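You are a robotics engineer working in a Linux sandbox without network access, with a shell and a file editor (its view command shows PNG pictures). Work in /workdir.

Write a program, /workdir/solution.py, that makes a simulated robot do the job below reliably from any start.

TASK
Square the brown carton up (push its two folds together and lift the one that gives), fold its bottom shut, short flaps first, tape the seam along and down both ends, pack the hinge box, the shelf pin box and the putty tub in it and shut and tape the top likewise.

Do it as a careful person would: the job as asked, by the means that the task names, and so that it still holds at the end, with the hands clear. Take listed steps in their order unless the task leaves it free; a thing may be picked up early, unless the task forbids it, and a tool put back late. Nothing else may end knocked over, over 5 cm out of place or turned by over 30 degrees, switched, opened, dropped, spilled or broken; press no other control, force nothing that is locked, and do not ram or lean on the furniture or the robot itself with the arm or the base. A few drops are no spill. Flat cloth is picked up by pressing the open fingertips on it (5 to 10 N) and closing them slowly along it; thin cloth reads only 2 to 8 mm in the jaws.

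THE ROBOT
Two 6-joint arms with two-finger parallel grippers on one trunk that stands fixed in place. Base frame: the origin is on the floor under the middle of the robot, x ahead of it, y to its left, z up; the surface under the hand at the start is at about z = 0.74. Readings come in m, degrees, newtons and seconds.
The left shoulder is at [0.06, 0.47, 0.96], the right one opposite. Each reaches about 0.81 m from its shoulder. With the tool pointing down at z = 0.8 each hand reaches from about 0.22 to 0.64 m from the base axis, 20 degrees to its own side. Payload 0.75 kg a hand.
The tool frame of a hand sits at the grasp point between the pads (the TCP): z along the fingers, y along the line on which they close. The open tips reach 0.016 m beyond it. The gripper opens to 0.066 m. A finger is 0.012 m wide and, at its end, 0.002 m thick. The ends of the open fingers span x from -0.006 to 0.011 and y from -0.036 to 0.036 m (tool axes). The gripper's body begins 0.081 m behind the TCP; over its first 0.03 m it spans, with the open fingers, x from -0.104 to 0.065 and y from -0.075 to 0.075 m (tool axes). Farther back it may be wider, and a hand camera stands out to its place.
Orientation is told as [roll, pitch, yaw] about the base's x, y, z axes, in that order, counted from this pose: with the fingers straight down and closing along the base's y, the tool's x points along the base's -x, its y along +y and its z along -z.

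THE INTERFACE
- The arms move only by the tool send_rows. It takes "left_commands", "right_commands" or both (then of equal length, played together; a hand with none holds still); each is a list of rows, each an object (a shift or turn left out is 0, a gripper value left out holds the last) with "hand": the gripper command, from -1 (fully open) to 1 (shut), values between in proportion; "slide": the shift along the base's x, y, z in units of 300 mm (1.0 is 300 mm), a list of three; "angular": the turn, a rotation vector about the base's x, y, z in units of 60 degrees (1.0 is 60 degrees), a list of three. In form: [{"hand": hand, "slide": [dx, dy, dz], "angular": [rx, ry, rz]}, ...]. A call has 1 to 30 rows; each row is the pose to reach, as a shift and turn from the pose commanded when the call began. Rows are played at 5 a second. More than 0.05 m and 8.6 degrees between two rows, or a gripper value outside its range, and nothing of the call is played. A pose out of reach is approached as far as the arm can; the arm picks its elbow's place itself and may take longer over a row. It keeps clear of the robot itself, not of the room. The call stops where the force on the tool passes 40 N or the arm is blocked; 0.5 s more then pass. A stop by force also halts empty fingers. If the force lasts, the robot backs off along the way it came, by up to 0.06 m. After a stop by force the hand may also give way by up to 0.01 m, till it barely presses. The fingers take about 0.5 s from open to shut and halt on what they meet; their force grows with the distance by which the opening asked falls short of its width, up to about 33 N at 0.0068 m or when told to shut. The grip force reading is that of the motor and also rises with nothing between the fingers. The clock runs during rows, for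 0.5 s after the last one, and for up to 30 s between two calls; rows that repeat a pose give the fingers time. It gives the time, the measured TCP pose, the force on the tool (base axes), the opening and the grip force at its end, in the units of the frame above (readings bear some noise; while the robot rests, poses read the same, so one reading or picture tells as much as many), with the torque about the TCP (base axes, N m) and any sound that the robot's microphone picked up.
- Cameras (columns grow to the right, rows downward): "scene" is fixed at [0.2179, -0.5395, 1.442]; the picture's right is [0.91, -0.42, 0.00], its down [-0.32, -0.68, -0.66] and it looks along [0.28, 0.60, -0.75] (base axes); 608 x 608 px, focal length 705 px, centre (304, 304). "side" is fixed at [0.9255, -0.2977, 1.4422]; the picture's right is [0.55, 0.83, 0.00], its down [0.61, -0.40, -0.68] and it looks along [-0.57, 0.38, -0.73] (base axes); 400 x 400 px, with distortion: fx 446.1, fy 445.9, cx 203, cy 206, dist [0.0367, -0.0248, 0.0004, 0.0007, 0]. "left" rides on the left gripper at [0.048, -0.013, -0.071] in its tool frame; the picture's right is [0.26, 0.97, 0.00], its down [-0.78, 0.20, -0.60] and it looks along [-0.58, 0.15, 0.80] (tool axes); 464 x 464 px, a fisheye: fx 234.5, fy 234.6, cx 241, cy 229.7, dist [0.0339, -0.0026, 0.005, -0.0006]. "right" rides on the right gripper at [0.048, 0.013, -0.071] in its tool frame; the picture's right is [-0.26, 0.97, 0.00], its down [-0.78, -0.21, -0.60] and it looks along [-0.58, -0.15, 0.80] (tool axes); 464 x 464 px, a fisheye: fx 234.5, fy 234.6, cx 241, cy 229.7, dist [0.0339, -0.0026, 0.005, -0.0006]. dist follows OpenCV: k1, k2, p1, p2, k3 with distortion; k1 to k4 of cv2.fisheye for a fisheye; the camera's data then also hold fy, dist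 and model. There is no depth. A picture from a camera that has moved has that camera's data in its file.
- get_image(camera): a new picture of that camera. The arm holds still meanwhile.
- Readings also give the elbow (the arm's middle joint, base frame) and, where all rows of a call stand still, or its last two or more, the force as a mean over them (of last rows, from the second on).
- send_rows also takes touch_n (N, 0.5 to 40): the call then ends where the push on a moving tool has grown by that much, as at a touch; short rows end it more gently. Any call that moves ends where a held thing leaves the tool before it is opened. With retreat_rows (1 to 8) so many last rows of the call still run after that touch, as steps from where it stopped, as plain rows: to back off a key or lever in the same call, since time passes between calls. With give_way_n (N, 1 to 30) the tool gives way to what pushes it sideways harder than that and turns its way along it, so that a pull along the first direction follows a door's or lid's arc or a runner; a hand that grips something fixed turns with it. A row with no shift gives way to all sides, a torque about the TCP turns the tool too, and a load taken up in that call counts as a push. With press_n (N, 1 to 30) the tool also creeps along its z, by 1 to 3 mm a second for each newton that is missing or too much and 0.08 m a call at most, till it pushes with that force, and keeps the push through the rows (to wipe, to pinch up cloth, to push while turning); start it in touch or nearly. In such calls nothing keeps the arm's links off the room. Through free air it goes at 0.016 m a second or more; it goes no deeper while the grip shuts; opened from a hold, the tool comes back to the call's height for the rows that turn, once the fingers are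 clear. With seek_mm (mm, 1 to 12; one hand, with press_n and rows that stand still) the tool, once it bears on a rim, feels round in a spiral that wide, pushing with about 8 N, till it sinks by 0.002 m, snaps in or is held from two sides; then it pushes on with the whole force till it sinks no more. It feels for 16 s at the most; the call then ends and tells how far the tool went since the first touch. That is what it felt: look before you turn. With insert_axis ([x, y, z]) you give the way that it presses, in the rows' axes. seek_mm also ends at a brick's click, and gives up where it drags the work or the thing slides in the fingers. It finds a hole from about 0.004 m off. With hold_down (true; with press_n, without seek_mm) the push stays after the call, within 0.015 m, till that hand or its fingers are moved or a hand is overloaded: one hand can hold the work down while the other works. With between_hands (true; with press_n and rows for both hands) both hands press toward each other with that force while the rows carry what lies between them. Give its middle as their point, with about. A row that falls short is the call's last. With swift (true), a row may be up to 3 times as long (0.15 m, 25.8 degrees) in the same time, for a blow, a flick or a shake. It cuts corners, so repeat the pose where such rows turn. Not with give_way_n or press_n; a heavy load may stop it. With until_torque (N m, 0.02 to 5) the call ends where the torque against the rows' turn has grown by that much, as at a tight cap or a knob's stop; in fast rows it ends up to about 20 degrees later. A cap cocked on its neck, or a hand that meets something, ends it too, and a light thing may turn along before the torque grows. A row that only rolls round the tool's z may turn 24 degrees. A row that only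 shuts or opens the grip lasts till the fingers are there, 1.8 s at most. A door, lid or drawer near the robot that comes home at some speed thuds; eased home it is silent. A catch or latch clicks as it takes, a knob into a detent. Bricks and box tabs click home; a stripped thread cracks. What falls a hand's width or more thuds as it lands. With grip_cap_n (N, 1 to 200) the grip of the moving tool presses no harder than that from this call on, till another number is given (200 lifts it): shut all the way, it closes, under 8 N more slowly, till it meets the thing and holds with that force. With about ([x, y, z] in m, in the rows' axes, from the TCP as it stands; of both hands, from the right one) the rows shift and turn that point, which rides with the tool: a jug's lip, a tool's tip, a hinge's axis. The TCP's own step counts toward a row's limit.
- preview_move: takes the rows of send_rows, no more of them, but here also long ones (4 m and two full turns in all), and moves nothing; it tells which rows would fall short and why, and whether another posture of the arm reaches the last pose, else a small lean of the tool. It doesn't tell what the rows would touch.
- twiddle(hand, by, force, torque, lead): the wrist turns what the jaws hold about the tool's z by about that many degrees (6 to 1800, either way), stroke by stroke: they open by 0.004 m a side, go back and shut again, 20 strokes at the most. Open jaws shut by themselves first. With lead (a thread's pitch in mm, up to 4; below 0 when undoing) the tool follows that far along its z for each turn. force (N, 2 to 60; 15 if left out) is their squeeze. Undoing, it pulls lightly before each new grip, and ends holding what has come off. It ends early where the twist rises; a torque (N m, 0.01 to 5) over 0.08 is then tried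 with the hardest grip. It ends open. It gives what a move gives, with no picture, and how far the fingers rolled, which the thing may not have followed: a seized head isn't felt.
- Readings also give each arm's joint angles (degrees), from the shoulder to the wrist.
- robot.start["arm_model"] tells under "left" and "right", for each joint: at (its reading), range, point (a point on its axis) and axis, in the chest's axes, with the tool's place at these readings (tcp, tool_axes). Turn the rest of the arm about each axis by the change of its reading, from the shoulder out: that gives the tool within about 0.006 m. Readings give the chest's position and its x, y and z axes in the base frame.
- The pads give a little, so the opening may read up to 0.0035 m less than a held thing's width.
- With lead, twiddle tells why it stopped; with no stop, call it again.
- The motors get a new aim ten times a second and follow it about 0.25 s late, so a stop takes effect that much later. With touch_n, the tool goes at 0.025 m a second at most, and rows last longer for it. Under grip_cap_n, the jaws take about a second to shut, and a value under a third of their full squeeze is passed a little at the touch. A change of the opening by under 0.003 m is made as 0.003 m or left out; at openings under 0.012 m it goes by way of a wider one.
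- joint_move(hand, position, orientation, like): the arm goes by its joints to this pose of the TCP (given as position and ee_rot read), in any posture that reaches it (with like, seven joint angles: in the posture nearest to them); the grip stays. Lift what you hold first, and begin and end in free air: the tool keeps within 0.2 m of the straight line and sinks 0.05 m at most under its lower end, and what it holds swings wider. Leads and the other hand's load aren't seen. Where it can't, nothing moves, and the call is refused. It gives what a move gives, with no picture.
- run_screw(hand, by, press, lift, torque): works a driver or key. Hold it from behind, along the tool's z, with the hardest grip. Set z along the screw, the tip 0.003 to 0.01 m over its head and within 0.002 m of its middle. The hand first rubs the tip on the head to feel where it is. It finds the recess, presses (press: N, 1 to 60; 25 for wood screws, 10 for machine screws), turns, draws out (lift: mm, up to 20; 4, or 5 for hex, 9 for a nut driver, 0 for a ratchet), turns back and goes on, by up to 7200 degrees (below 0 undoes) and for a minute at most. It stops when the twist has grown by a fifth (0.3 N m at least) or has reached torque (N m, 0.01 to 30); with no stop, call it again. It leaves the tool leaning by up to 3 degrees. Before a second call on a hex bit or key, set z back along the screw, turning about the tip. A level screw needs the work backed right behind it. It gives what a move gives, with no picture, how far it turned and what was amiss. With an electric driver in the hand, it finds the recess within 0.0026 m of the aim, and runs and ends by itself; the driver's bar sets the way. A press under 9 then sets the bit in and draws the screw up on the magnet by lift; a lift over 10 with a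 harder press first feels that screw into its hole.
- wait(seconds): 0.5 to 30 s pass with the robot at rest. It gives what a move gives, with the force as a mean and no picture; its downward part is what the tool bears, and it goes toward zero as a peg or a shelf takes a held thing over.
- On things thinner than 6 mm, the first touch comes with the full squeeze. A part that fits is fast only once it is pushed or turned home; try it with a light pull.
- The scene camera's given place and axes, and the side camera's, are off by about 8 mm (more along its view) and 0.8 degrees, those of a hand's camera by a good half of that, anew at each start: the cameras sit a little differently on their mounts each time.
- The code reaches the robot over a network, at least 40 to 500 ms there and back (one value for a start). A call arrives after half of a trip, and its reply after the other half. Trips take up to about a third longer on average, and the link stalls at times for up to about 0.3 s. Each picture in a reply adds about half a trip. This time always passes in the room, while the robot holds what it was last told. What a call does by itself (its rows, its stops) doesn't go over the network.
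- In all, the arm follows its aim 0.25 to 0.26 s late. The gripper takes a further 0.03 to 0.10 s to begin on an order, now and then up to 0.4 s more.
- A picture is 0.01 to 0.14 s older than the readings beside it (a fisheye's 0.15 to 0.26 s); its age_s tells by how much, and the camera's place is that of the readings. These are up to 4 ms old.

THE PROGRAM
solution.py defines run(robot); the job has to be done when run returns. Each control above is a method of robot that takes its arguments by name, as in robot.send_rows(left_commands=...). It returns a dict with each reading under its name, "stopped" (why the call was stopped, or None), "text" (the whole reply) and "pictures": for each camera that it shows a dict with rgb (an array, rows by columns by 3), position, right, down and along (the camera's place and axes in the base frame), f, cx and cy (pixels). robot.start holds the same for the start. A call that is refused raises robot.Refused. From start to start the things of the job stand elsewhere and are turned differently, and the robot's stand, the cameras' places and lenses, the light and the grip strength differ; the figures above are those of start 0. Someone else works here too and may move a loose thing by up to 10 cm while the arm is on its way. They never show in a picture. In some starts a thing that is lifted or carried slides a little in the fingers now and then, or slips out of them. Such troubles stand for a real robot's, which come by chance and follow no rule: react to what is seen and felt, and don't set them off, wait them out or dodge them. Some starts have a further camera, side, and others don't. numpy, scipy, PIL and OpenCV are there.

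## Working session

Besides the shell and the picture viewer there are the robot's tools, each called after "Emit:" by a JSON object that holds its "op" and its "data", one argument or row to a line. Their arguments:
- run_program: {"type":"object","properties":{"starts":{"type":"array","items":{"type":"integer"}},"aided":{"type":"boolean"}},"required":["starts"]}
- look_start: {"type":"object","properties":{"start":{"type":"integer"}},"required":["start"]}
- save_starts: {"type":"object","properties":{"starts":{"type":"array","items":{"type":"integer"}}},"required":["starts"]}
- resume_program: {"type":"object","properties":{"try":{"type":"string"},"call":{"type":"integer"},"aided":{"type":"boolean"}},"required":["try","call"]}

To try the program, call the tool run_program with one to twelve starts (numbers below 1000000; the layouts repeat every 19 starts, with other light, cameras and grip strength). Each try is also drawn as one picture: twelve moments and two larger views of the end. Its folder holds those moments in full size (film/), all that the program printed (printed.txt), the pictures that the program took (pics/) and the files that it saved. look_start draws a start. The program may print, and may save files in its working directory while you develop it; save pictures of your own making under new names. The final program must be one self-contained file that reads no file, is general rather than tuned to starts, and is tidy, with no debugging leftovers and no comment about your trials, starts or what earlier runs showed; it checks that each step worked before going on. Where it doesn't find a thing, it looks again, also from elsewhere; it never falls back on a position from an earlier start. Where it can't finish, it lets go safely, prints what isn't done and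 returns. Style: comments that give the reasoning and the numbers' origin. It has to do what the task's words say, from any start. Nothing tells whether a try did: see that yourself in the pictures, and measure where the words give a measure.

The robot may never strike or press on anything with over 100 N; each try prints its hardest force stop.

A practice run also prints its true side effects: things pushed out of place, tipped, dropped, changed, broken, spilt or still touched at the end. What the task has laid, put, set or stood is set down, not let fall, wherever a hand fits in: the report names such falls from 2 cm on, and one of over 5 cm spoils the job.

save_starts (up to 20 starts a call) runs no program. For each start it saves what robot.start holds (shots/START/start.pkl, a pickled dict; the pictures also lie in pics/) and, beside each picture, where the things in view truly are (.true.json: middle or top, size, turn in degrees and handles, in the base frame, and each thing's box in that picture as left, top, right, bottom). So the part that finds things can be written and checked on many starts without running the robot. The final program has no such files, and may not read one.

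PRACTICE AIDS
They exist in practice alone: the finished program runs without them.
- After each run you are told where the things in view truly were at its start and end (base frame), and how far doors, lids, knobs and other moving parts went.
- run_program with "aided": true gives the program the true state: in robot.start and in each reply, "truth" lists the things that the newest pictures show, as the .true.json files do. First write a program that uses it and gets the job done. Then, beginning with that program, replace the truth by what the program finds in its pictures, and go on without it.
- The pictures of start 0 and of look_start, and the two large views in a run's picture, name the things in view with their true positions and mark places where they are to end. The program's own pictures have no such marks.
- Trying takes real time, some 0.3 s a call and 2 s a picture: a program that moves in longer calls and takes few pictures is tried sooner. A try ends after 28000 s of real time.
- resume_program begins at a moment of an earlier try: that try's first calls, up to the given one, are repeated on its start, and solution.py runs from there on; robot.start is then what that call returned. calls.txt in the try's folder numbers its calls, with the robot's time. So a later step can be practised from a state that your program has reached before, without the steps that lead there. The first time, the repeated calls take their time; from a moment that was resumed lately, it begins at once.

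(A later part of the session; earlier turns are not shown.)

```bash
cd /workdir && cat src/f_tape.py
```

```text
# ---------------------------------------------------------------- taking the gun up and laying it down
GUN_STANDS = vec(0.40, -0.29)
# The forearm's roll, the wrist's bend and the hand's roll. Only bent backward like this
# has the wrist the range to go from the lying gun through the whole taping stroke.
WRIST_BACK, WRIST_AHEAD = (-170, -60, 10), (0, 80, 30)


def off_the_stop(arm, poses):
    """The first of these poses that keeps the forearm's roll 7 degrees off its stop, with the wrist bent back."""
    return next((pose for pose in poses if -168 < arm.joints_for(pose, WRIST_BACK)[3] < -45), poses[-1])


def on_handle(arm, gun):
    """Deep on the handle, next to the heavy roll, and leaning sideways no more than the wrist needs."""
    return off_the_stop(arm, [Pose(gun.p + gun.R @ (HOLD - ROLLER),
                                   gun.R @ turn(lean * X) @ turn(8 * Y) @ turn(180 * Z) @ DOWN) for lean in range(4, 18)])


def standing_up(arm, gun):
    """The gun from lying to standing on its roller. The table bears it, or it would pivot in the jaws."""
    way = []
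    for k in np.linspace(0, 1, 11):
        p = vec(*(gun.p[:2] + k * (GUN_STANDS - gun.p[:2])), TABLE + 0.029 * cos(90 * k) + 0.018 * sin(90 * k))
        R = turn((gun.yaw - (120 + gun.yaw) * k**2) * Z) @ turn(90 * k * Y)
        way.append(off_the_stop(arm, [Pose(p + (rocked - R) @ ROLLER, rocked, min(1.5, 15 * k) * Z)
                                      for rocked in (R @ turn(lean * X) for lean in range(25))]))
    return way


GUN_HANGS = Pose(vec(0.43, -0.26, 0.86), turn(-120 * Z) @ turn(90 * Y), 3 * Z)      # it weighs 3 N


def holds_gun(body):
    return 0.018 < body.right.width < 0.039      # the handle measures 22 mm by 34


def take_gun(body, gun, hold):
    """From above the handle, grip it in this way; gives where the gun lay."""
    p, R, _ = hold(body.right, gun)
    width = 0.034 if gun.rolls == 1 else 0.022
    body.move(grip=opening(width + 0.022), right=Pose(p + 0.07 * Z, R))
    close, contrast = fit_lying_gun(body.look("right"), [(gun.rolls, gun.yaw)])
    if contrast < SURE or np.linalg.norm(close.p - gun.p) > 0.03:
        raise Hindered("the tape gun is no longer where it was seen")
    p, R, _ = hold(body.right, close)
    body.move(0.035, right=Pose(p + 0.045 * Z, R))
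    body.settle("right")
    body.move(0.035, right=Pose(p - 0.002 * Z, R), within=0.012)
    # The tips may have met the table, and would jam on it as they shut.
    body.move(right=Pose(vec(*p[:2], body.right.pose.p[2] + 0.002), R))
    body.settle("right", within=0.0025)
    body.grip("right", SHUT)
    view, = body.look("right")
    if abs(body.right.width - width) > 0.006 or Sight([view], red).offset(close.faces(view)) > 0.016:
        raise Hindered("the jaws missed their place on the tape gun")
    return close


def sight_gun(body):
    """The gun gives in the jaws; steer by where the left hand sees it now. Gives that picture."""
    view, = body.look("left")
    if not holds_gun(body):
        raise Hindered("the tape gun has slipped out")
    gun, contrast = fit_held_gun(view, body.right.tips)
    if contrast > 0.2:      # glints break up much of the outline
        body.right.steer(gun)
    return view


def lay_gun_down(body, place):
    """Stand it on the table and let it sink onto its side. By now it has slid out by about a centimetre."""
    body.right.steer(in_jaws(body.right.tips, slid=0.01))
    way = standing_up(body.right, place)[::-1]
    way = [GUN_HANGS, way[0]._replace(p=way[0].p + 0.03 * Z), *way]
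    for _ in range(5):
        with body.attempt():
            p, R, _ = body.right.pose
            on_table = p[2] < TABLE + 0.05
            reached = np.argmax([np.trace(pose.R.T @ R) for pose in way[2:]]) + 2 if on_table else 0
            if holds_gun(body) and reached < len(way) - 2:
                body.move(0.07, right=way[reached:])
            return


def leave_gun(body):
    body.right.steer()
    with body.attempt("right"):
        body.grip("right", opening(0.044))
        p, R, _ = body.right.aim
        clear = p - 0.07 * R[:, 2]
        body.move(0.08, right=[Pose(clear, R), Pose(vec(*clear[:2], max(clear[2], 0.92)), turn(10 * X) @ R)])
    body.swing_wrist("right", Pose(vec(0.38, -0.25, 1.04), leaning("right", 20, 0)), WRIST_AHEAD)


def from_above(arm, gun):
    """On the handle however the gun lies; beyond 0.53 m from the shoulder the hand has to lean outward."""
    p = gun.p + gun.R @ (HOLD[0] * X - ROLLER) - 0.016 * Z
    out = (p - SHOULDER) * (1, 1, 0)
    lean = np.interp(np.linalg.norm(out), (0.53, 0.59), (0, 14))
    return Pose(p, turn(lean * np.cross(unit(out), Z)) @ turn(gun.yaw * Z) @ DOWN)


def drag_gun(body, gun, place):
    body.swing_wrist("right", Pose(vec(0.45, -0.32, 0.98), turn(gun.yaw * Z) @ DOWN), WRIST_AHEAD)
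    p, R, _ = from_above(body.right, gun)
    body.move(right=Pose(p + 0.12 * Z, R))
    gun = take_gun(body, gun, from_above)
    body.move(0.06, right=[from_above(body.right, Gun(*step, gun.rolls)) for step in np.linspace(gun[:3], place, 12)])


def roll_gun_over(body, gun):
    """A quarter turn toward its right side up, about the edge that it rests on, where there is room for it."""
    # Upside down, that edge runs at 22 degrees to the handle and 5 cm beside the fingers.
    askew, beside, past_balance = (0, 0.02, 50) if gun.rolls == 1 else (22, 0.05, 72)
    drag_gun(body, gun, (0.44, -0.28, 10 + askew))
    (p, R, _), heading = body.right.aim, turn(10 * Z)
    edge = vec(*p[:2], TABLE) - beside * heading @ Y
    tilts = [turn(angle * heading @ X) for angle in np.linspace(0, past_balance, 12)]
    body.move(0.03, right=[Pose(edge + tilt @ (p - edge), tilt @ R) for tilt in tilts])
    # The handle sinks onto the lower finger, which then swings out from under it.
    body.grip("right", OPEN)
    body.move(0.03, right=Pose(edge + turn(90 * heading @ X) @ (p + TIP * Z - edge), heading @ DOWN))


def put_gun_back(body, bench, fallen=False):
    """Till it is seen in its place, within half of the 5 cm and 30 degrees allowed."""
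    for _ in range(9):
        gun = find_gun(body, fallen)
        if not gun.rolls and math.dist(gun[:2], bench.gun[:2]) < 0.025 and abs(gun.yaw - bench.gun.yaw) < 15:
            return gun
        with body.attempt():
            if gun.rolls:
                fallen = True
                roll_gun_over(body, gun)
            else:
                drag_gun(body, gun, bench.gun[:3])
        leave_gun(body)
    raise Unfinished("the tape gun does not go back in its place")


def fetch_gun(body, bench):
    """Grip the gun for use; gives where it lay."""
    for _ in range(6):
        gun = put_gun_back(body, bench)      # someone may have moved it to where the wrist lacks the range
        with body.attempt():
            p, R, _ = on_handle(body.right, gun)
            body.swing_wrist("right", Pose(p + 0.16 * Z, turn(10 * X) @ R), WRIST_BACK)
            return take_gun(body, gun, on_handle)
        leave_gun(body)
    raise Unfinished("the tape gun cannot be taken up")


# ---------------------------------------------------------------- taping
FOR_TAPING = vec(WORK_X, -0.012, 44)      # turned so, the whole seam is within the right arm's reach
WALL = END + 0.0125      # the roller's axle when it bears on a short wall


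def on_seam(carton, y, z, lean=0, ahead=0, down=0, twist=0):
    """The roller's axle, z above the shut flaps, with the handle leaning ahead by so much. The jaws hold only
    0.2 N m against a sideways swing; headed 4 degrees to the left, the wall's push cancels that of the tape's pull."""
    R = turn(-lean * X) @ turn(184 * Z) @ turn(90 * Y)
    wrung = R @ turn(-twist * Z)
    return carton.pose(vec(0, y, z + BOARD / 2) + (wrung - R) @ (ROLLER - HOLD), wrung, vec(0, ahead, 3 - down))


def roll(body, carton, *stations, speed=0.03):
    """Under load the roller trails by up to 0.03 m."""
    body.move(speed, right=[on_seam(carton, *station) for station in stations], within=0.04)


def astride(carton, y, z, push=0):
    """The open left hand with a fingertip on each long flap."""
    return carton.pose(vec(0, y, z + 0.007), leaning("left", 30, -90), -push * Z)


def beside_seam(carton, z, push=0):
    """The left hand holds the carton down at its far edge, out of the gun's way."""
    return carton.pose(vec(0.06, 0.01, z + 0.009), turn(-55 * Z) @ leaning("left", 75, 0), -push * Z)


def wring(body, carton, y, z, lean):
    """Press the roller on a short wall by rolling the hand; gives the rest of that station. Tape takes from
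    4 N on; 1.05 N m make 6 N. The handle pries the jaws apart, so a weak grip has to roll farther."""
    sense = -np.sign(y)
    roll(body, carton, (y, z, lean), (y, z, lean, 5 * sense))
    for twist in range(12, 33, 4):
        roll(body, carton, (y, z, lean, 5 * sense, 0, sense * twist), speed=0.05)
        if abs(body.right.twist) > 1.05:
            break
    return lean, 5 * sense, 0, sense * twist


def tape_up_first_end(body, carton):
    roll(body, carton, (-0.145, -0.054, 2), speed=0.08)
    body.settle("right", within=0.003)
    roll(body, carton, (-WALL, 0.002, *wring(body, carton, -WALL, -0.054, 2)), speed=0.02)
    roll(body, carton, (-WALL, -0.004, 2, 3), (-0.132, -0.004, 2), (-0.132, 0.045), (-0.1, 0.045), speed=0.06)
    sight_gun(body)
    roll(body, carton, (-0.1, 0.025))
    body.settle("right", within=0.003)
    # The first stroke begins so near the edge that the roller may drop off it; the second is safe.
    for start, end in (-0.106, -0.087), (-0.093, -0.066):
        roll(body, carton, (start, 0.03), (start, 0.012), (start, 0.012, 0, 0, 7), (end, 0.012, 0, 0, 7))
    # As it bears on the flaps, the roller's height is known better than by sight.
    p, R, _ = body.right.pose
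    body.right.steer(Pose(vec(*p[:2], body.right.aim.p[2]), R))


def tape_down_last_end(body, carton):
    """Leaning by 55 degrees the roller bears on the wall; raising the handle brings the blade down and cuts."""
    roll(body, carton, (0.108, 0.012, 20), (0.108, 0.025, 20), (0.135, 0.025, 55), (0.137, -0.002, 55), speed=0.05)
    body.settle("right", within=0.003)
    lean, ahead, _, twist = wring(body, carton, WALL, -0.002, 55)
    roll(body, carton, (WALL, -0.054, lean, ahead, 0, twist), speed=0.02)
    # A little higher up, or the roll would come to rest on the carton's edge first.
    roll(body, carton, (WALL, -0.04, 32, ahead, 0, twist))
    roll(body, carton, (WALL, -0.04, 45, 0, 0, twist / 2), (0.137, -0.04, 45, 0, 0, twist / 3), speed=0.05)


def tape(body, carton):
    body.right.steer(in_jaws(body.right.tips))
    body.move(0.08, right=[GUN_HANGS, on_seam(carton, -0.19, 0.03)])
    body.move(grip=OPEN, left=astride(carton, 0, 0.07))
    body.settle("left")
    if Sight([sight_gun(body)], card).contrast(carton.faces(), 15) < 0.25:
        raise Hindered("the carton is no longer where it was seen")
    body.move(0.04, left=[astride(carton, 0, 0.04), astride(carton, 0, 0.002, 14)])
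    tape_up_first_end(body, carton)
    # The first few centimetres of tape already hold both flaps.
    body.move(left=[astride(carton, 0, 0.012), astride(carton, 0.03, 0.052)])
    body.move(grip=SHUT, left=beside_seam(carton, 0.04))
    body.move(0.04, left=beside_seam(carton, 0, 15))
    roll(body, carton, (-0.062, 0.012, 0, 0, 7), (0, 0.012, 10, 0, 7))
    roll(body, carton, (0.114, 0.012, 14, 0, 7))
    tape_down_last_end(body, carton)


def lift_off(body, carton):
    """The gun rises clear of the carton and comes back over it, slowly: the arm is near full stretch."""
    for _ in range(3):
        with body.attempt():
            p, R, _ = body.right.aim
            if holds_gun(body) and (p - carton.rim) @ carton.R[:, 1] > -0.17:
                body.move(0.025, right=Pose(vec(*p[:2], carton.rim[2] + 0.075), R, 3 * Z))
                roll(body, carton, (-0.17, 0.075), speed=0.05)
            break
    p, R, _ = body.left.aim
    body.go(left=[Pose(p, R), Pose(vec(*p[:2], max(p[2], carton.rim[2] + 0.09)), R)])


def is_taped(body, carton):
    """Seen from both sides, as the hands are now, the tape is on the seam only if the flaps lie flat.
    From close by, it has to cover all of the seam and the first 5 cm of both ends."""
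    if any(np.mean(on_tape(view, carton, SEAM)) < 0.6 for view in body.look(*HANDS)):
        return False
    body.go(left=carton.pose(vec(0.03, 0.2, 0.12), turn(-20 * Z) @ leaning("left", 50, 0)),
            right=carton.pose(vec(-0.04, -0.25, 0.11), turn(-15 * Z) @ leaning("right", 50, 0)))
    return all(on_tape(view, carton, LEFT_HALF * (1, SIDE[view.hand], 1)).all() for view in body.look(*HANDS))


def seal(body, carton, bench):
    for _ in range(7):
        carton = shift(body, fold_shut(body, carton, bench), bench, FOR_TAPING, (0.045, 0.022, 4))
        gun = fetch_gun(body, bench)
        with body.attempt():
            body.right.steer(gun)
            body.move(0.08, right=standing_up(body.right, gun))
            tape(body, carton)
        lift_off(body, carton)
        lay_gun_down(body, bench.gun)
        fallen = not holds_gun(body)
        leave_gun(body)
        put_gun_back(body, bench, fallen)
        carton = find_carton(body, carton._replace(short=90, long=90), carton)
        if is_taped(body, carton):
            return carton._replace(short=90, long=90)
    raise Unfinished("the tape does not cover the whole seam")
```

```bash
cd /workdir && cat src/c_seen.py src/d_task.py
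```

```text
# ---------------------------------------------------------------- fitting shapes to pictures
def quad(a, b, c, d):
    """A face as 24 points, since its edges are curved in a fisheye."""
    return np.concatenate([np.linspace(p, q, 6, endpoint=False) for p, q in ((a, b), (b, c), (c, d), (d, a))])


def block(low, high):
    ring = np.array([(0, 0, 0), (0, 1, 0), (0, 1, 1), (0, 0, 1)])
    return [quad(*(low + np.roll(ring + side * X, k, 1) * np.subtract(high, low))) for k in range(3) for side in (0, 1)]


def disc(centre, radius):
    return np.array([centre + radius * vec(cos(a), sin(a), 0) for a in range(0, 360, 15)])


class Sight:
    """Pictures in which each pixel speaks for a thing's colour (1), against it (-1) or is too dark to tell."""

    def __init__(self, views, colour):
        self.views, self.votes = views, []
        for view in views:
            rgb = cv2.blur(view.rgb, (3, 3))
            vote = np.clip(colour(rgb), -1, 1)
            self.votes.append(np.float32(vote * np.clip(rgb.max(2) / np.where(vote > 0, 0.1, 0.3) - 0.7, 0, 1)))

    def masks(self, faces):
        """Faces are polygons in the base frame, or a function that gives those which a view can see."""
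        for view in self.views:
            mask = np.zeros(view.rgb.shape[:2], np.uint8)
            for polygon in np.int32(view.pixel(faces(view) if callable(faces) else faces) * 16):
                cv2.fillPoly(mask, [polygon], 1, shift=4)
            yield mask

    def score(self, faces):
        return sum(cv2.mean(vote, mask)[0] * cv2.countNonZero(mask) for vote, mask in zip(self.votes, self.masks(faces)))

    def contrast(self, faces, width=3):
        """1 if the colour fills so many px within the whole outline and none outside it; 0 by chance."""
        inner, outer, ring = [], [], np.ones((2 * width + 1, 2 * width + 1), np.uint8)
        for vote, mask in zip(self.votes, self.masks(faces)):
            inner += list(vote[mask > cv2.erode(mask, ring)])
            outer += list(vote[mask < cv2.dilate(mask, ring)])
        return sum(s * np.sum(band) / (np.abs(band).sum() + 20) for s, band in ((0.5, inner), (-0.5, outer)))

    def fit(self, faces_at, guesses, steps):
        """From the best of the guesses, climb to the values whose faces cover the most of the colour."""
        x = np.array(max(guesses, key=lambda guess: self.score(faces_at(guess))), float)
        for scale in (1, -0.4, 0.15):
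            simplex = x + scale * np.vstack([0 * x, np.diag(steps)])
            x = minimize(lambda x: -self.score(faces_at(x)), x, method="Nelder-Mead",
                         options={"initial_simplex": simplex, "maxfev": 6 * len(x)**2}).x
        return x

    def offset(self, faces):
        """How far across the table the thing is from where these faces are."""
        shifts = product(np.linspace(-0.06, 0.06, 5), repeat=2)
        return np.linalg.norm(self.fit(lambda shift: faces + (*shift, 0), shifts, (0.01, 0.01)))

    def spots(self, z, size, count=4):
        """Places at this height above the table round which the colour is densest."""
        step = 0.005
        grid = np.stack(np.meshgrid(np.arange(0.17, 0.66, step), np.arange(-0.62, 0.62, step), [z]), -1)[:, :, 0]
        votes = sum(view.inside(view.pixel(grid)) * sample(vote, view.pixel(grid)).clip(0)
                    for view, vote in zip(self.views, self.votes))
        dense, found = cv2.GaussianBlur(votes, (0, 0), size / step / 3), []
        for _ in range(count):
            found.append(grid[np.unravel_index(dense.argmax(), dense.shape)])
            dense[np.linalg.norm(grid - found[-1], axis=2) < size / 2] = -1
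        return found


# ---------------------------------------------------------------- the carton
END = LONG / 2 + BOARD       # a short wall's outer face
FLAT = 2                     # degrees between the walls of the flat carton


class Carton(namedtuple("Carton", "x y yaw lying short long lower wall", defaults=[90])):
    """The middle of its walls, its heading, whether it lies on a long wall, and by how many degrees the upper
    (if it lies, the far) short and long flaps and the lower ones are folded in."""

    def at(self, place):
        return Carton(*place, *self[3:])

    @property
    def R(self):
        """Its axes: x across the seam, y along it, z out of the upper opening."""
        return turn(self.yaw * Z) @ turn(90 * self.lying * Y)

    @property
    def middle(self):
        height = SHORT / 2 + BOARD if self.lying else HALF_HEIGHT + max(FLAP * cos(self.lower), BOARD / 2)
        return vec(self.x, self.y, TABLE + height)

    @property
    def rim(self):
        """The origin of its axes, midway between the upper long flaps' creases."""
        return self.middle + HALF_HEIGHT * self.R[:, 2]

    def pose(self, p, R, push=(0, 0, 0)):
        return Pose(self.rim + self.R @ p, self.R @ R, self.R @ push)

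    def faces(self, flaps=None):
        """Walls and flaps; flaps gives the four upper ones each its own angle."""
        across = vec(-SHORT * sin(self.wall) - 2 * BOARD, SHORT * cos(self.wall), 0)
        a, b = vec(SHORT / 2 + BOARD, -END, 0), vec(SHORT / 2 + BOARD, END, 0)
        ring, corners = (a, b, b + across, a + across, a), []
        for p, q, angle in zip(ring, ring[1:], flaps or 2 * (self.long, self.short)):
            along = unit(q - p)
            inward, half = vec(-along[1], along[0], 0), (HALF_HEIGHT - BOARD * (np.linalg.norm(q - p) < LONG)) * Z
            # The corners are notched by the card's thickness, and each flap is 6 mm narrower than its wall.
            p, q = p + 0.002 * along + 0.0005 * inward, q - 0.002 * along + 0.0005 * inward
            corners.append((p - half, q - half, q + half, p + half))
            p, q = p + 0.004 * along, q - 0.004 * along
            for s, fold in (1, angle), (-1, self.lower):
                edge = s * half + FLAP * (sin(fold) * inward + s * cos(fold) * Z)
                corners.append((p + s * half, q + s * half, q + edge, p + edge))
        return self.middle + quad(*np.swapaxes(corners, 0, 1)).swapaxes(0, 1) @ self.R.T


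def card(rgb):
    """What is warmer than card tells nothing: it may be tape, or the gun or the tub behind the carton."""
    return np.interp(warmth(rgb), (0.05, 0.19, 0.39, 0.46), (-1, 1, 1, 0))


def fit_carton(views, guesses):
    """The carton in whichever of the guessed states fits the pictures best, and how well."""
    sight, fits = Sight(views, card), []
    for guess in guesses:
        for yaw in guess.yaw + vec(0, -25, 25):
            places = [(guess.x + x, guess.y + y, yaw) for x in (0, -0.06, 0.06) for y in (0, -0.06, 0.06)]
            fits.append(guess.at(sight.fit(lambda x: guess.at(x).faces(), places, (0.02, 0.02, 8))))
    best = max(fits, key=lambda fit: sight.score(fit.faces()))
    flaps = 2 * [best.long, best.short]
    if best.lying and not best.long:
        *place, wall = sight.fit(lambda x: best.at(x[:3])._replace(wall=x[3]).faces(),
                                 [(*best[:3], best.wall)], (0.01, 0.01, 3, 10))
        best = best.at(place)._replace(wall=wall)
    elif not best.lying:
        for i in (0, 2, 1, 3):
            # A flap that is hidden keeps its guess: 20 px have to speak for each 5 degrees of change.
            flaps[i] = max(range(0, 91, 5), key=lambda angle: sight.score(best.faces(flaps[:i] + [angle] + flaps[i + 1:]))
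                           - 4 * abs(angle - flaps[i]))
        place = sight.fit(lambda x: best.at(x).faces(flaps), [best[:3]], (0.005, 0.005, 2))
        best = best.at(place)._replace(long=min(flaps[::2]), short=min(flaps[1::2]))
    return best, sight.contrast(best.faces(flaps))


# Spots 2 cm apart that the tape has to cover, in the carton's axes.
SEAM = np.linspace((0, -0.1, BOARD / 2), (0, 0.1, BOARD / 2), 11)
LEFT_HALF = np.r_[SEAM[5:], np.linspace((0, END, -0.01), (0, END, -0.048), 3)]


def on_tape(view, carton, spots):
    """For each spot: tape is warmer by 0.13 or more than the card 5 cm to either side; half of that decides."""
    across = spots[:, None] + np.outer((-0.008, 0, 0.008, -0.05, -0.042, 0.042, 0.05), X)
    seen = warmth(sample(cv2.blur(view.rgb, (3, 3)), view.pixel(carton.rim + across @ carton.R.T)))
    return np.median(seen[:, :3], 1) - np.median(seen[:, 3:], 1) > 0.06


# ---------------------------------------------------------------- the tape gun
ROLLER, ROLL, ROLL_RADIUS = vec(0.2346, -0.033, 0), vec(0.129, 0.027, 0), 0.055
HANDLE = block(vec(-0.061, -0.0105, -0.0165), vec(0.063, 0.0105, 0.0165))
HUB = disc(ROLL + 0.026 * Z, 0.038)
HUB_FROM_BEHIND = np.maximum(HUB * (1, 1, -1), (0, 0.04, -1))      # the frame hides the rest
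TAPE_RUN = np.r_[disc(ROLL - ROLLER, ROLL_RADIUS), disc(0 * Z, 0.0125)][::2]
GUN_TAPE = np.array([(a - 0.024 * Z, a + 0.024 * Z, b + 0.024 * Z, b - 0.024 * Z) for a, b in zip(TAPE_RUN, TAPE_RUN[1:])])
HOLD = vec(0.043, 0, -0.022)


def red(rgb):
    r, g, b = np.moveaxis(rgb, 2, 0)
    return (np.minimum(r - g, r - 2 * g + b) / (r + 0.1) - 0.13) / 0.08


def amber(rgb):
    r, _, b = np.moveaxis(rgb, 2, 0)
    return ((r - b) / (r + b + 0.02) - 0.38) / 0.08


def gun_faces(gun, faces):
    return gun.p + faces @ gun.R.T


class Gun(namedtuple("Gun", "x y yaw rolls")):
    """The gun on the table: the middle of its roll of tape, its heading, and how many
    quarter turns about its handle it is from lying ready for use."""

    @property
    def R(self):
        return turn(self.yaw * Z) @ turn(-22 * (self.rolls == 1) * Y) @ turn(-90 * self.rolls * X)

    @property
    def p(self):
        return vec(self.x, self.y, TABLE + (ROLL_RADIUS if self.rolls == 1 else 0.029)) + self.R @ (ROLLER - ROLL)

    def faces(self, view):
        """What shows red: the handle and, unless it is seen edge-on, the nearer side of the hub."""
        facing = unit(view.p - self.p) @ self.R[:, 2]
        hub = [HUB] if facing > 0.3 else [HUB_FROM_BEHIND] if facing < -0.3 else []
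        return gun_faces(self, np.array(HANDLE + hub) - ROLLER)


def fit_lying_gun(views, rests):
    """The best fit, and how good it is, among these rests: (rolls, heading to within 90 degrees)."""
    sight, fits = Sight(views, lambda rgb: red(rgb).clip(-0.3)), []      # glare may bleach most of the hub
    spots, tape_sight = sight.spots(TABLE + 0.055, 0.07), Sight(views, amber)
    for rolls, heading in rests:
        # A red spot is either the hub or the middle of the handle.
        guesses = [(*(spot + to_roll)[:2], yaw) for yaw in heading + np.arange(-88, 90, 8)
                   for to_roll in (0, Gun(0, 0, yaw, rolls).R @ ROLL) for spot in spots]
        x, y, yaw = sight.fit(lambda place: Gun(*place, rolls).faces, guesses, (0.01, 0.01, 5))
        fits.append(Gun(x, y, wrap(yaw - 20) + 20, rolls))      # the hand's roll has its middle at 20 degrees
    # Only a gun on edge shows the tape's face from above.
    gun = max(fits, key=lambda fit: sight.score(fit.faces) + (fit.rolls == 1) * tape_sight.score(gun_faces(fit, GUN_TAPE)))
    return gun, Sight(views, red).contrast(gun.faces)


def in_jaws(tips, pivot=-2, slid=0, deeper=0):
    """The held gun: turned about the jaws' closing axis (it droops to -2), slid out along its handle, and
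    shifted along the fingers."""
    R = tips.R @ DOWN @ turn(180 * Z) @ turn(pivot * Y)
    return Pose(tips.p + R @ (ROLLER - HOLD + vec(slid, 0.004, deeper)), R)


def fit_held_gun(view, tips):
    """Where the roller is, from the tape that runs down to it as the other hand sees it head-on."""
    def faces(hold):
        return gun_faces(in_jaws(tips, *hold), GUN_TAPE)

    sight = Sight([view], amber)
    pivot, slid, deeper = hold = sight.fit(faces, product(range(-20, 21, 4), [0.004], (-0.02, 0, 0.01)), (3, 0.005, 0.005))
    # One stroke draws the handle out by about 8 mm; what looks like more is the tape's loose end.
    return Pose(in_jaws(tips, pivot, min(slid, 0.008), deeper).p, in_jaws(tips).R), sight.contrast(faces(hold))


# ---------------------------------------------------------------- the goods
def blue(rgb):
    r, g, b = np.moveaxis(rgb, 2, 0)
    return (((b - np.maximum(r, g)) / (b + 0.1) - 0.15) / 0.08).clip(-0.3)


def green(rgb):
    r, g, b = np.moveaxis(rgb, 2, 0)
    return (((g - np.maximum(r, b)) / (g + 1) - 0.1) / 0.04).clip(-0.3)


def yellow(rgb):
    r, g, b = np.moveaxis(rgb, 2, 0)
    return ((np.min([r - b, 2 * g - r - b, 3 * r - 2.5 * g], 0) / (r + 0.2) - 0.16) / 0.08).clip(-0.3)


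# Berth: its place on the carton's floor, side by side with 1 cm between. Pitch: that of the hand that sets it there.
Good = namedtuple("Good", "name colour size berth pitch")
GOODS = (Good("hinge box", blue, (0.1, 0.052, 0.036), (0.019, 0.055), 16),
         Good("shelf pin box", green, (0.075, 0.045, 0.03), (0.025, -0.001), 18),
         Good("putty tub", yellow, (0.054, 0.054, 0.04), (0.028, -0.06), 19))
RETURNS_BOARD = TABLE + 0.012


def good_faces(good):
    """What has the good's colour, about the middle of its top: all of a box, the lid of the tub."""
    if good.colour is yellow:
        return np.array([disc(-depth * Z, good.size[0] / 2) for depth in (0, 0.004, 0.008)])
    return np.array(block(np.multiply(good.size, (-0.5, -0.5, -1)), np.multiply(good.size, (0.5, 0.5, 0))))


def fit_good(views, good):
    sight, fits = Sight(views, good.colour), []
    for x, y, _ in sight.spots(RETURNS_BOARD + good.size[2], good.size[0], 14):
        for ground in RETURNS_BOARD, TABLE:
            shape = good_faces(good)

            def faces_at(place):
                return vec(*place[:2], ground + good.size[2]) + shape @ turn(place[2] * Z).T

            place = sight.fit(faces_at, [(x, y, yaw) for yaw in range(0, 180, 15)], (0.008, 0.008, 10))
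            fits.append((Pose(vec(*place[:2], ground + good.size[2]), turn(place[2] * Z)), sight.contrast(faces_at(place))))
    return max(fits, key=lambda fit: fit[1])


def lies_inside(views, carton, good):
    """Its colour shows through the carton's mouth."""
    mouth = carton.rim + quad(*[(0.065 * x, 0.095 * y, FLAP) for x, y in ((1, 1), (1, -1), (-1, -1), (-1, 1))]) @ carton.R.T
    sight = Sight(views, lambda rgb: good.colour(rgb / np.maximum(rgb.max(2, keepdims=True), 0.2)))      # it is shady there
    return sum(np.sum(vote[mask > 0] > 0.5) for vote, mask in zip(sight.votes, sight.masks(mouth[None]))) > 100


# ---------------------------------------------------------------- looking
def leaning(hand, lean, spin, pitch=0):
    """Fingers down, spun about the upright, then leant to point toward the other arm and pitched to
    point back at the robot. At a spin of 90 the camera is on the inner side, at -90 on the outer."""
    s = SIDE[hand]
    return turn(pitch * Y) @ turn(-s * lean * X) @ turn(s * spin * Z) @ DOWN


# Fingertip x, y (own side), z, then lean, spin and pitch: postures as unlike as those of the job,
# all with the marked-out work place in the part of the picture that the fingers leave free.
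SURVEY = [(0.36, 0.15, 0.97, 10, 0, 0), (0.36, 0.13, 0.95, 30, 60, 0), (0.38, 0.16, 0.95, 15, -80, 0),
          (0.42, 0.20, 0.91, 55, -40, 15), (0.33, 0.20, 0.91, 60, 10, -25)]
SURE = 0.45      # the contrast of a fit that is believed: a right one has 0.6 or more, a wrong one about 0.3


def survey(body):
    """Find the flat carton and, from its known size, both arms' errors."""
    for higher in 0, 0.02, 0.06, 0.1:
        views = []
        for x, y, z, *turns in SURVEY:
            poses = {hand: Pose(vec(x, SIDE[hand] * y, z + higher), leaning(hand, *turns)) for hand in HANDS}
            # The hand that starts nearer the middle gets out of the other's way first.
            for hand in sorted(body.unsure, key=lambda hand: SIDE[hand] * body.arms[hand].pose.p[1]):
                body.jump(hand, poses[hand])
            with body.attempt():
                body.move(**poses)
            views += body.look(*HANDS)
        rough = rough_flat(views)
        if rough is None:
            continue
        errors, (x, y, yaw) = calibrate(views, rough)
        carton = Carton(x + SHORT / 2 * sin(yaw), y - SHORT / 2 * cos(yaw), yaw, True, 0, 0, 0, FLAT)
        # It fits every picture only if it lay still meanwhile.
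        if min(Sight(pair, card).contrast(carton.faces(), 6) for pair in zip(views[::2], views[1::2])) > SURE:
            for hand, arm in body.arms.items():
                arm.error = errors[hand]
                arm.steer()
            return carton
    raise Unfinished("the flat carton is not to be seen")


def overlook(body, y, farther=0):
    body.go(grip=OPEN, **{hand: Pose(vec(0.39, y + SIDE[hand] * (0.19 + farther), 1.07), leaning(hand, 38, 0, 6))
                          for hand in HANDS})
    return body.look(*HANDS)


def find_carton(body, *guesses):
    """Look from both ends, and if that leaves doubt, again from wider apart."""
    for farther in 0, 0.05, 0.1:
        carton, contrast = fit_carton(overlook(body, np.clip(guesses[0].y, -0.12, 0.12), farther), guesses)
        if contrast > SURE:
            return carton
        guesses = (*guesses, carton)
    raise Unfinished("the carton is not to be made out")


def find_gun(body, fallen=False):
    """One clear picture will do, but which way up a fallen gun lies takes them all: glare may hide its hub."""
    views = []
    for *place, pitch in (0.42, -0.32, 1.04, 5), (0.42, -0.2, 1.08, 5), (0.38, -0.42, 1.08, 5), (0.5, -0.3, 1.06, -15):
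        body.go(grip=OPEN, right=Pose(vec(*place), leaning("right", 3, 0, pitch)))
        views += body.look("right")
        gun, contrast = fit_lying_gun(views[-1:], [(0, 0)])
        if contrast > SURE and not fallen:
            return gun
    gun, contrast = fit_lying_gun(views, product(range(3), (0, 180)))
    if contrast > 0.35:
        return gun
    raise Unfinished("the tape gun is not to be seen")


def find_good(body, good):
    for x, y, spin in (0.40, 0.36, -90), (0.40, 0.32, 0), (0.42, 0.22, -60):
        body.go(grip=OPEN, left=Pose(vec(x, y, 1.03), leaning("left", 0, spin)))
        top, contrast = fit_good(body.look("left"), good)
        if contrast > SURE:
            return top
    raise Unfinished(f"the {good.name} is not to be seen")


WORK_X = 0.376      # midway between the robot's base plate and the placard


class Bench:
    """The free stretch of table between the tape gun and the goods."""

    def __init__(self, body):
        self.gun = find_gun(body)
        tops = {good: find_good(body, good) for good in GOODS}
        self.left_edge = min(top.p[1] + (good_faces(good) @ top.R[1]).min() for good, top in tops.items())

    @property
    def right_edge(self):
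        return self.gun.y + ROLL_RADIUS

    @property
    def middle(self):
        """The carton's x, y, yaw for work with both hands; a level hand needs 0.25 m from there."""
        y = min(self.right_edge + 0.27, (self.right_edge + self.left_edge) / 2)
        return vec(WORK_X, np.clip(y, -0.04, 0.09), 0)

    @property
    def for_packing(self):
        """Farther right the left arm would be at full stretch over the flaps."""
        return np.maximum(self.middle, (0, 0.02, 0))


# ---------------------------------------------------------------- squaring up
class Folds:
    """Poses of the shut fingertips on the two folds of the carton while it lies on a long wall."""

    def __init__(self, carton):
        self.R = turn(carton.yaw * Z)
        self.origin = vec(carton.x, carton.y, TABLE + BOARD) - LONG / 2 * self.R[:, 1]
        self.raised = dict.fromkeys(HANDS, 0.0)      # how much too high each fingertip's height reads

    def corner(self, hand, y, z, lean, squeeze=0, down=0):
        """The tips' leading corner, 9 mm off the tool's axis, at y, z from the right fold's crease.
        A corner lets the fold turn; a finger's flat side would hold it shut."""
        R = self.R @ leaning(hand, lean, 90)
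        return Pose(self.origin + self.R @ vec(0, y, z + self.raised[hand]) - 0.009 * R[:, 0], R,
                    self.R @ vec(0, -SIDE[hand] * squeeze, -down))

    def lifter(self, angle, squeeze=0, down=0, y=0, z=0):
        """The left fold is the one that gives: it rises on an arc as wide as a short wall."""
        return self.corner("left", LONG + SHORT * cos(angle) + y, SHORT * sin(angle) + z, 17, squeeze, down)

    def anvil(self, angle, squeeze=0, down=0, y=0, z=0):
        """Its heel is on the table. It leans back as the wall rises, since the camera stands out 34 degrees."""
        lean = np.interp(angle, (55, 88), (17, 38))
        return self.corner("right", y - 0.003 * sin(angle), z + 0.011 * sin(lean) - BOARD, lean, squeeze, down)


def reach_folds(body, carton, bench):
    """Bring a fingertip to each fold. The gun may lie 2 cm from the right one, so the hands come in steeply."""
    folds, angle, lean = Folds(carton), carton.wall, np.interp(carton.wall, (20, 80), (-10, 35))

    def beside(z, down=0):
        return {"left": folds.corner("left", LONG + SHORT * cos(angle) + 0.014, SHORT * sin(angle - FLAT) + z,
                                     min(lean, 17), 0, down),
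                "right": folds.corner("right", -0.011, z, lean, 0, down)}

    body.move(grip=SHUT, **beside(0.2 - 0.1 * sin(angle)))
    body.move(**beside(0.07))
    if Sight(body.look(*HANDS), card).contrast(carton.faces(), 9) < SURE:
        raise Hindered("the carton is no longer where it was seen")
    body.move(0.05, **beside(0.01), within=0.012)
    body.settle(*HANDS)
    if angle == FLAT:
        # The folds are 7 mm high; a light touch on the table tells each tip's height better than sight.
        body.move(0.02, **beside(-BOARD - 0.002, 2))
        folds.raised = {hand: arm.pose.p[2] - arm.aim.p[2] - 0.002 for hand, arm in body.arms.items()}
    body.move(**beside(-0.001))
    # To lean, each hand needs 6 cm beside its fold; the carton is shoved away from what is nearer than that.
    y = folds.origin[1]
    folds.origin += folds.R[:, 1] * (np.clip(y, bench.right_edge + 0.06, bench.left_edge - 0.065 - LONG - SHORT) - y)
    body.move(0.04, left=folds.lifter(angle, y=0.014), right=folds.anvil(angle, y=0.005, z=0.002))
    body.move(0.02, right=[folds.anvil(angle, y=-0.002, z=0.002), folds.anvil(angle, 0, 2, -0.002)])
    body.settle("left", within=0.001)
    body.move(0.02, left=folds.lifter(angle))
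    return folds


def push_open(body, carton, bench):
    def squeeze(angle):
        """Like a toggle, the flat carton takes 26 N at first and little once it has begun to open."""
        return np.interp(angle, (5, 8, 14, 25, 35, 45, 58), (26, 24, 18, 10, 7, 5, 4))

    folds, first = reach_folds(body, carton, bench), carton.wall
    for force in np.linspace(2, squeeze(first), 5):
        body.move(left=folds.lifter(first, force), right=folds.anvil(first, force, 1), within=0.012)
    arc = [(max(a, first), squeeze(max(a, first))) for a in (5, 8, 14, 25, 35, 45, 58)]
    for part in arc[:2], arc[2:4], arc[4:]:
        body.move(0.03, left=[folds.lifter(*a) for a in part], right=[folds.anvil(*a, z=a[0] / 2e4) for a in part],
                  within=0.014)
    # Between the tips it goes to where the right wall can swing out 0.1 m without meeting the gun.
    folds.origin, folds.R = vec(WORK_X, bench.middle[1] + 0.05 - LONG / 2, TABLE + BOARD), np.eye(3)
    body.move(0.06, left=folds.lifter(*arc[-1]), right=folds.anvil(*arc[-1], z=0.0035))
    body.move(0.04, left=[folds.lifter(a, 2, 2) for a in (73, 88)], right=[folds.anvil(a, 2, z=0.002) for a in (73, 88)])
    # Pinned to the table by the left hand, it is bent on by the 42 degrees that its creases spring back.
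    body.move(left=folds.lifter(90, 2, 12))
    body.move(right=[folds.corner("right", -0.06, 0.09, 38), folds.corner("right", -0.2, 0.16, 45)])
    body.move(0.06, left=[folds.lifter(a, 1, 10 if a < 115 else 5) for a in np.linspace(90, 132, 8)])
    body.pause(3 * SETTING)
    body.move(0.06, left=[folds.lifter(a, z=max(0, 100 - a) / 1000) for a in np.linspace(132, 65, 10)])


SETTING = 6      # seconds in which a held crease takes its set


def square_up(body, carton, bench):
    square = Carton(*(bench.middle + 0.05 * Y), True, 0, 0, 0)
    carton = find_carton(body, carton)
    for _ in range(5):
        with body.attempt(*HANDS):
            push_open(body, carton._replace(wall=carton.wall if carton.wall > 6 else FLAT), bench)
        carton = find_carton(body, square, square._replace(wall=45), square._replace(wall=5), carton)
        if carton.wall > 80:
            return carton._replace(wall=90)
    raise Unfinished("the carton does not stay square")


# ---------------------------------------------------------------- shifting and turning over
def both(body, place, carton, stations, **options):
    """Both hands alike, each at its own end of the carton, so that their pushes cancel."""
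    body.move(**{hand: [place(carton, hand, *station) for station in stations] for hand in HANDS}, **options)


def on_short_wall(carton, hand, off=0, up=0, push=0):
    """Both open fingertips side by side. A lying carton is pushed low down, or it would shear."""
    s, frame, R = SIDE[hand], turn(carton.yaw * Z), leaning(hand, 24, -90)
    z = TABLE + 0.04 if carton.lying else carton.rim[2] - 0.02
    spot = vec(0, s * (END + off), z + up) + 0.002 * R[:, 0]
    return Pose(vec(carton.x, carton.y, 0) + frame @ spot, frame @ R, -s * push * frame @ Y)


def round_corner(carton, hand, off=0, up=0, push=0):
    """One open fingertip on each side of an upright edge. The left hand leans farther, to reach the far edge."""
    s, R = SIDE[hand], turn(-33 * Z) @ leaning(hand, 35 if hand == "left" else 22, -90)
    spot = s * vec(SHORT / 2 + BOARD + off - 0.033 * cos(33), END + off - 0.033 * sin(33), 0)
    return carton.pose(spot + (up - 0.02) * Z + 0.002 * R[:, 0], R, -s * push * vec(0.3, 1, 0))


def shove(body, hold, *places):
    """Loosely between both hands: a squeeze would tilt the carton onto one end, about which it would swing."""
    way = [places[0].at(place) for a, b in zip(places, places[1:]) for place in np.linspace(a[:3], b[:3], 7)]
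    both(body, hold, way[0], [(0.03, 0.06), (0.014,)], grip=OPEN)
    body.settle(*HANDS, within=0.003)
    body.move(0.06, **{hand: [hold(step, hand) for step in way] for hand in HANDS})
    both(body, hold, way[-1], [(0, 0, 4), (0,), (0.012,)], speed=0.05)
    both(body, hold, way[-1], [(0.03, 0.06)])


def clasp(spot, hand, yaw, off=0, squeeze=0, up=0, lean=80):
    """The shut fingertips end-on against a short wall: only their ends grip on card."""
    s, frame = SIDE[hand], turn(yaw * Z)
    return Pose(spot + frame @ vec(0, s * (END + off), up), frame @ leaning(hand, lean, -75), -s * squeeze * frame @ Y)


def carry(body, way, squeeze):
    """Clasp the carton between both hands and take it along a way of (point between the tips, yaw)."""
    (start, yaw), (end, _) = way[0], way[-1]
    both(body, clasp, start, [(yaw, 0.04, 0, 0.14, 45), (yaw, 0.015, 0, 0.04, 70), (yaw, 0.01)], grip=SHUT)
    body.settle(*HANDS)
    both(body, clasp, start, [(yaw,), (yaw, 0, squeeze)], speed=0.04)
    body.move(0.1, **{hand: [clasp(spot, hand, yaw, 0, squeeze) for spot, yaw in way[1:-1]] for hand in HANDS})
    both(body, clasp, end, [(0, 0, squeeze), (0,), (0, 0.008, 0, 0.002)], speed=0.03)
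    both(body, clasp, end, [(0, 0.015, 0, 0.04, 70), (0, 0.04, 0, 0.1, 55)])


def drag(body, carton, goal):
    steps = [carton.at(place) for place in np.linspace(carton[:3], goal[:3], 8)]
    carry(body, [(step.middle + 0.035 * step.R[:, 2], step.yaw) for step in steps], 6)


def shift(body, carton, bench, goal, within):
    """Move the carton over the table till it is seen that near to the goal's x, y and yaw."""
    for _ in range(9):
        off = np.abs(goal - carton[:3]) > within
        if not off.any():
            return carton
        hoped = carton.at(goal)
        with body.attempt(*HANDS):
            if carton.long >= 40 and not carton.lying:
                # With the flaps out of the way, two opposite corners guide it in every direction.
                shove(body, round_corner, carton, hoped)
            elif off[0] and np.all(np.abs(bench.middle - carton[:3])[1:] < (0.02, 10)):
                # The fingers' sides are slick, so along x it has to be dragged; only the middle has room for that.
                drag(body, carton, hoped := carton.at(bench.middle))
            else:
                hoped = carton._replace(y=bench.middle[1] if off[0] else goal[1], yaw=0)
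                shove(body, on_short_wall, carton, carton._replace(yaw=0), hoped)
        carton = carton.at(find_carton(body, hoped, carton)[:3])
    raise Unfinished("the carton does not go where the hands need it")


def tip_over(body, carton, bench):
    """A quarter turn that brings the far side up. Lifted 43 mm beyond its middle, the carton
    swivels on the fingertips and hangs that way by itself."""
    if carton.lying:
        after, rise = carton.at(bench.middle)._replace(lying=False), 0
    else:       # the folded flaps put its centre of mass 12 mm toward the open end
        after, rise = Carton(*(bench.middle - 0.04 * X), True, 0, 0, 90), -0.012
    for squeeze in 5, 7, 9, 9:
        carton = shift(body, carton, bench, bench.middle, (0.06, 0.015, 6))
        start = carton.middle + turn(carton.yaw * Z) @ vec(0.043, 0, rise)
        end = after.middle + vec(-rise, 0, 0.043)
        # So high that the corner on which it rolls just leaves the table.
        top = vec(*end[:2], TABLE + math.hypot(start[2] - TABLE, end[2] - TABLE) + 0.015)
        up = [(start + (k, k, min(1, 0.15 + 1.8 * k)) * (top - start), (1 - k) * carton.yaw) for k in np.linspace(0, 1, 7)]
        with body.attempt(*HANDS):
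            carry(body, [(start, carton.yaw), *up, (end + 0.012 * Z, 0), (end + 0.002 * Z, 0)], squeeze)
        carton = find_carton(body, after, carton)._replace(wall=90)
        if carton.lying == after.lying:
            return carton
    raise Unfinished("the carton does not turn over")
```

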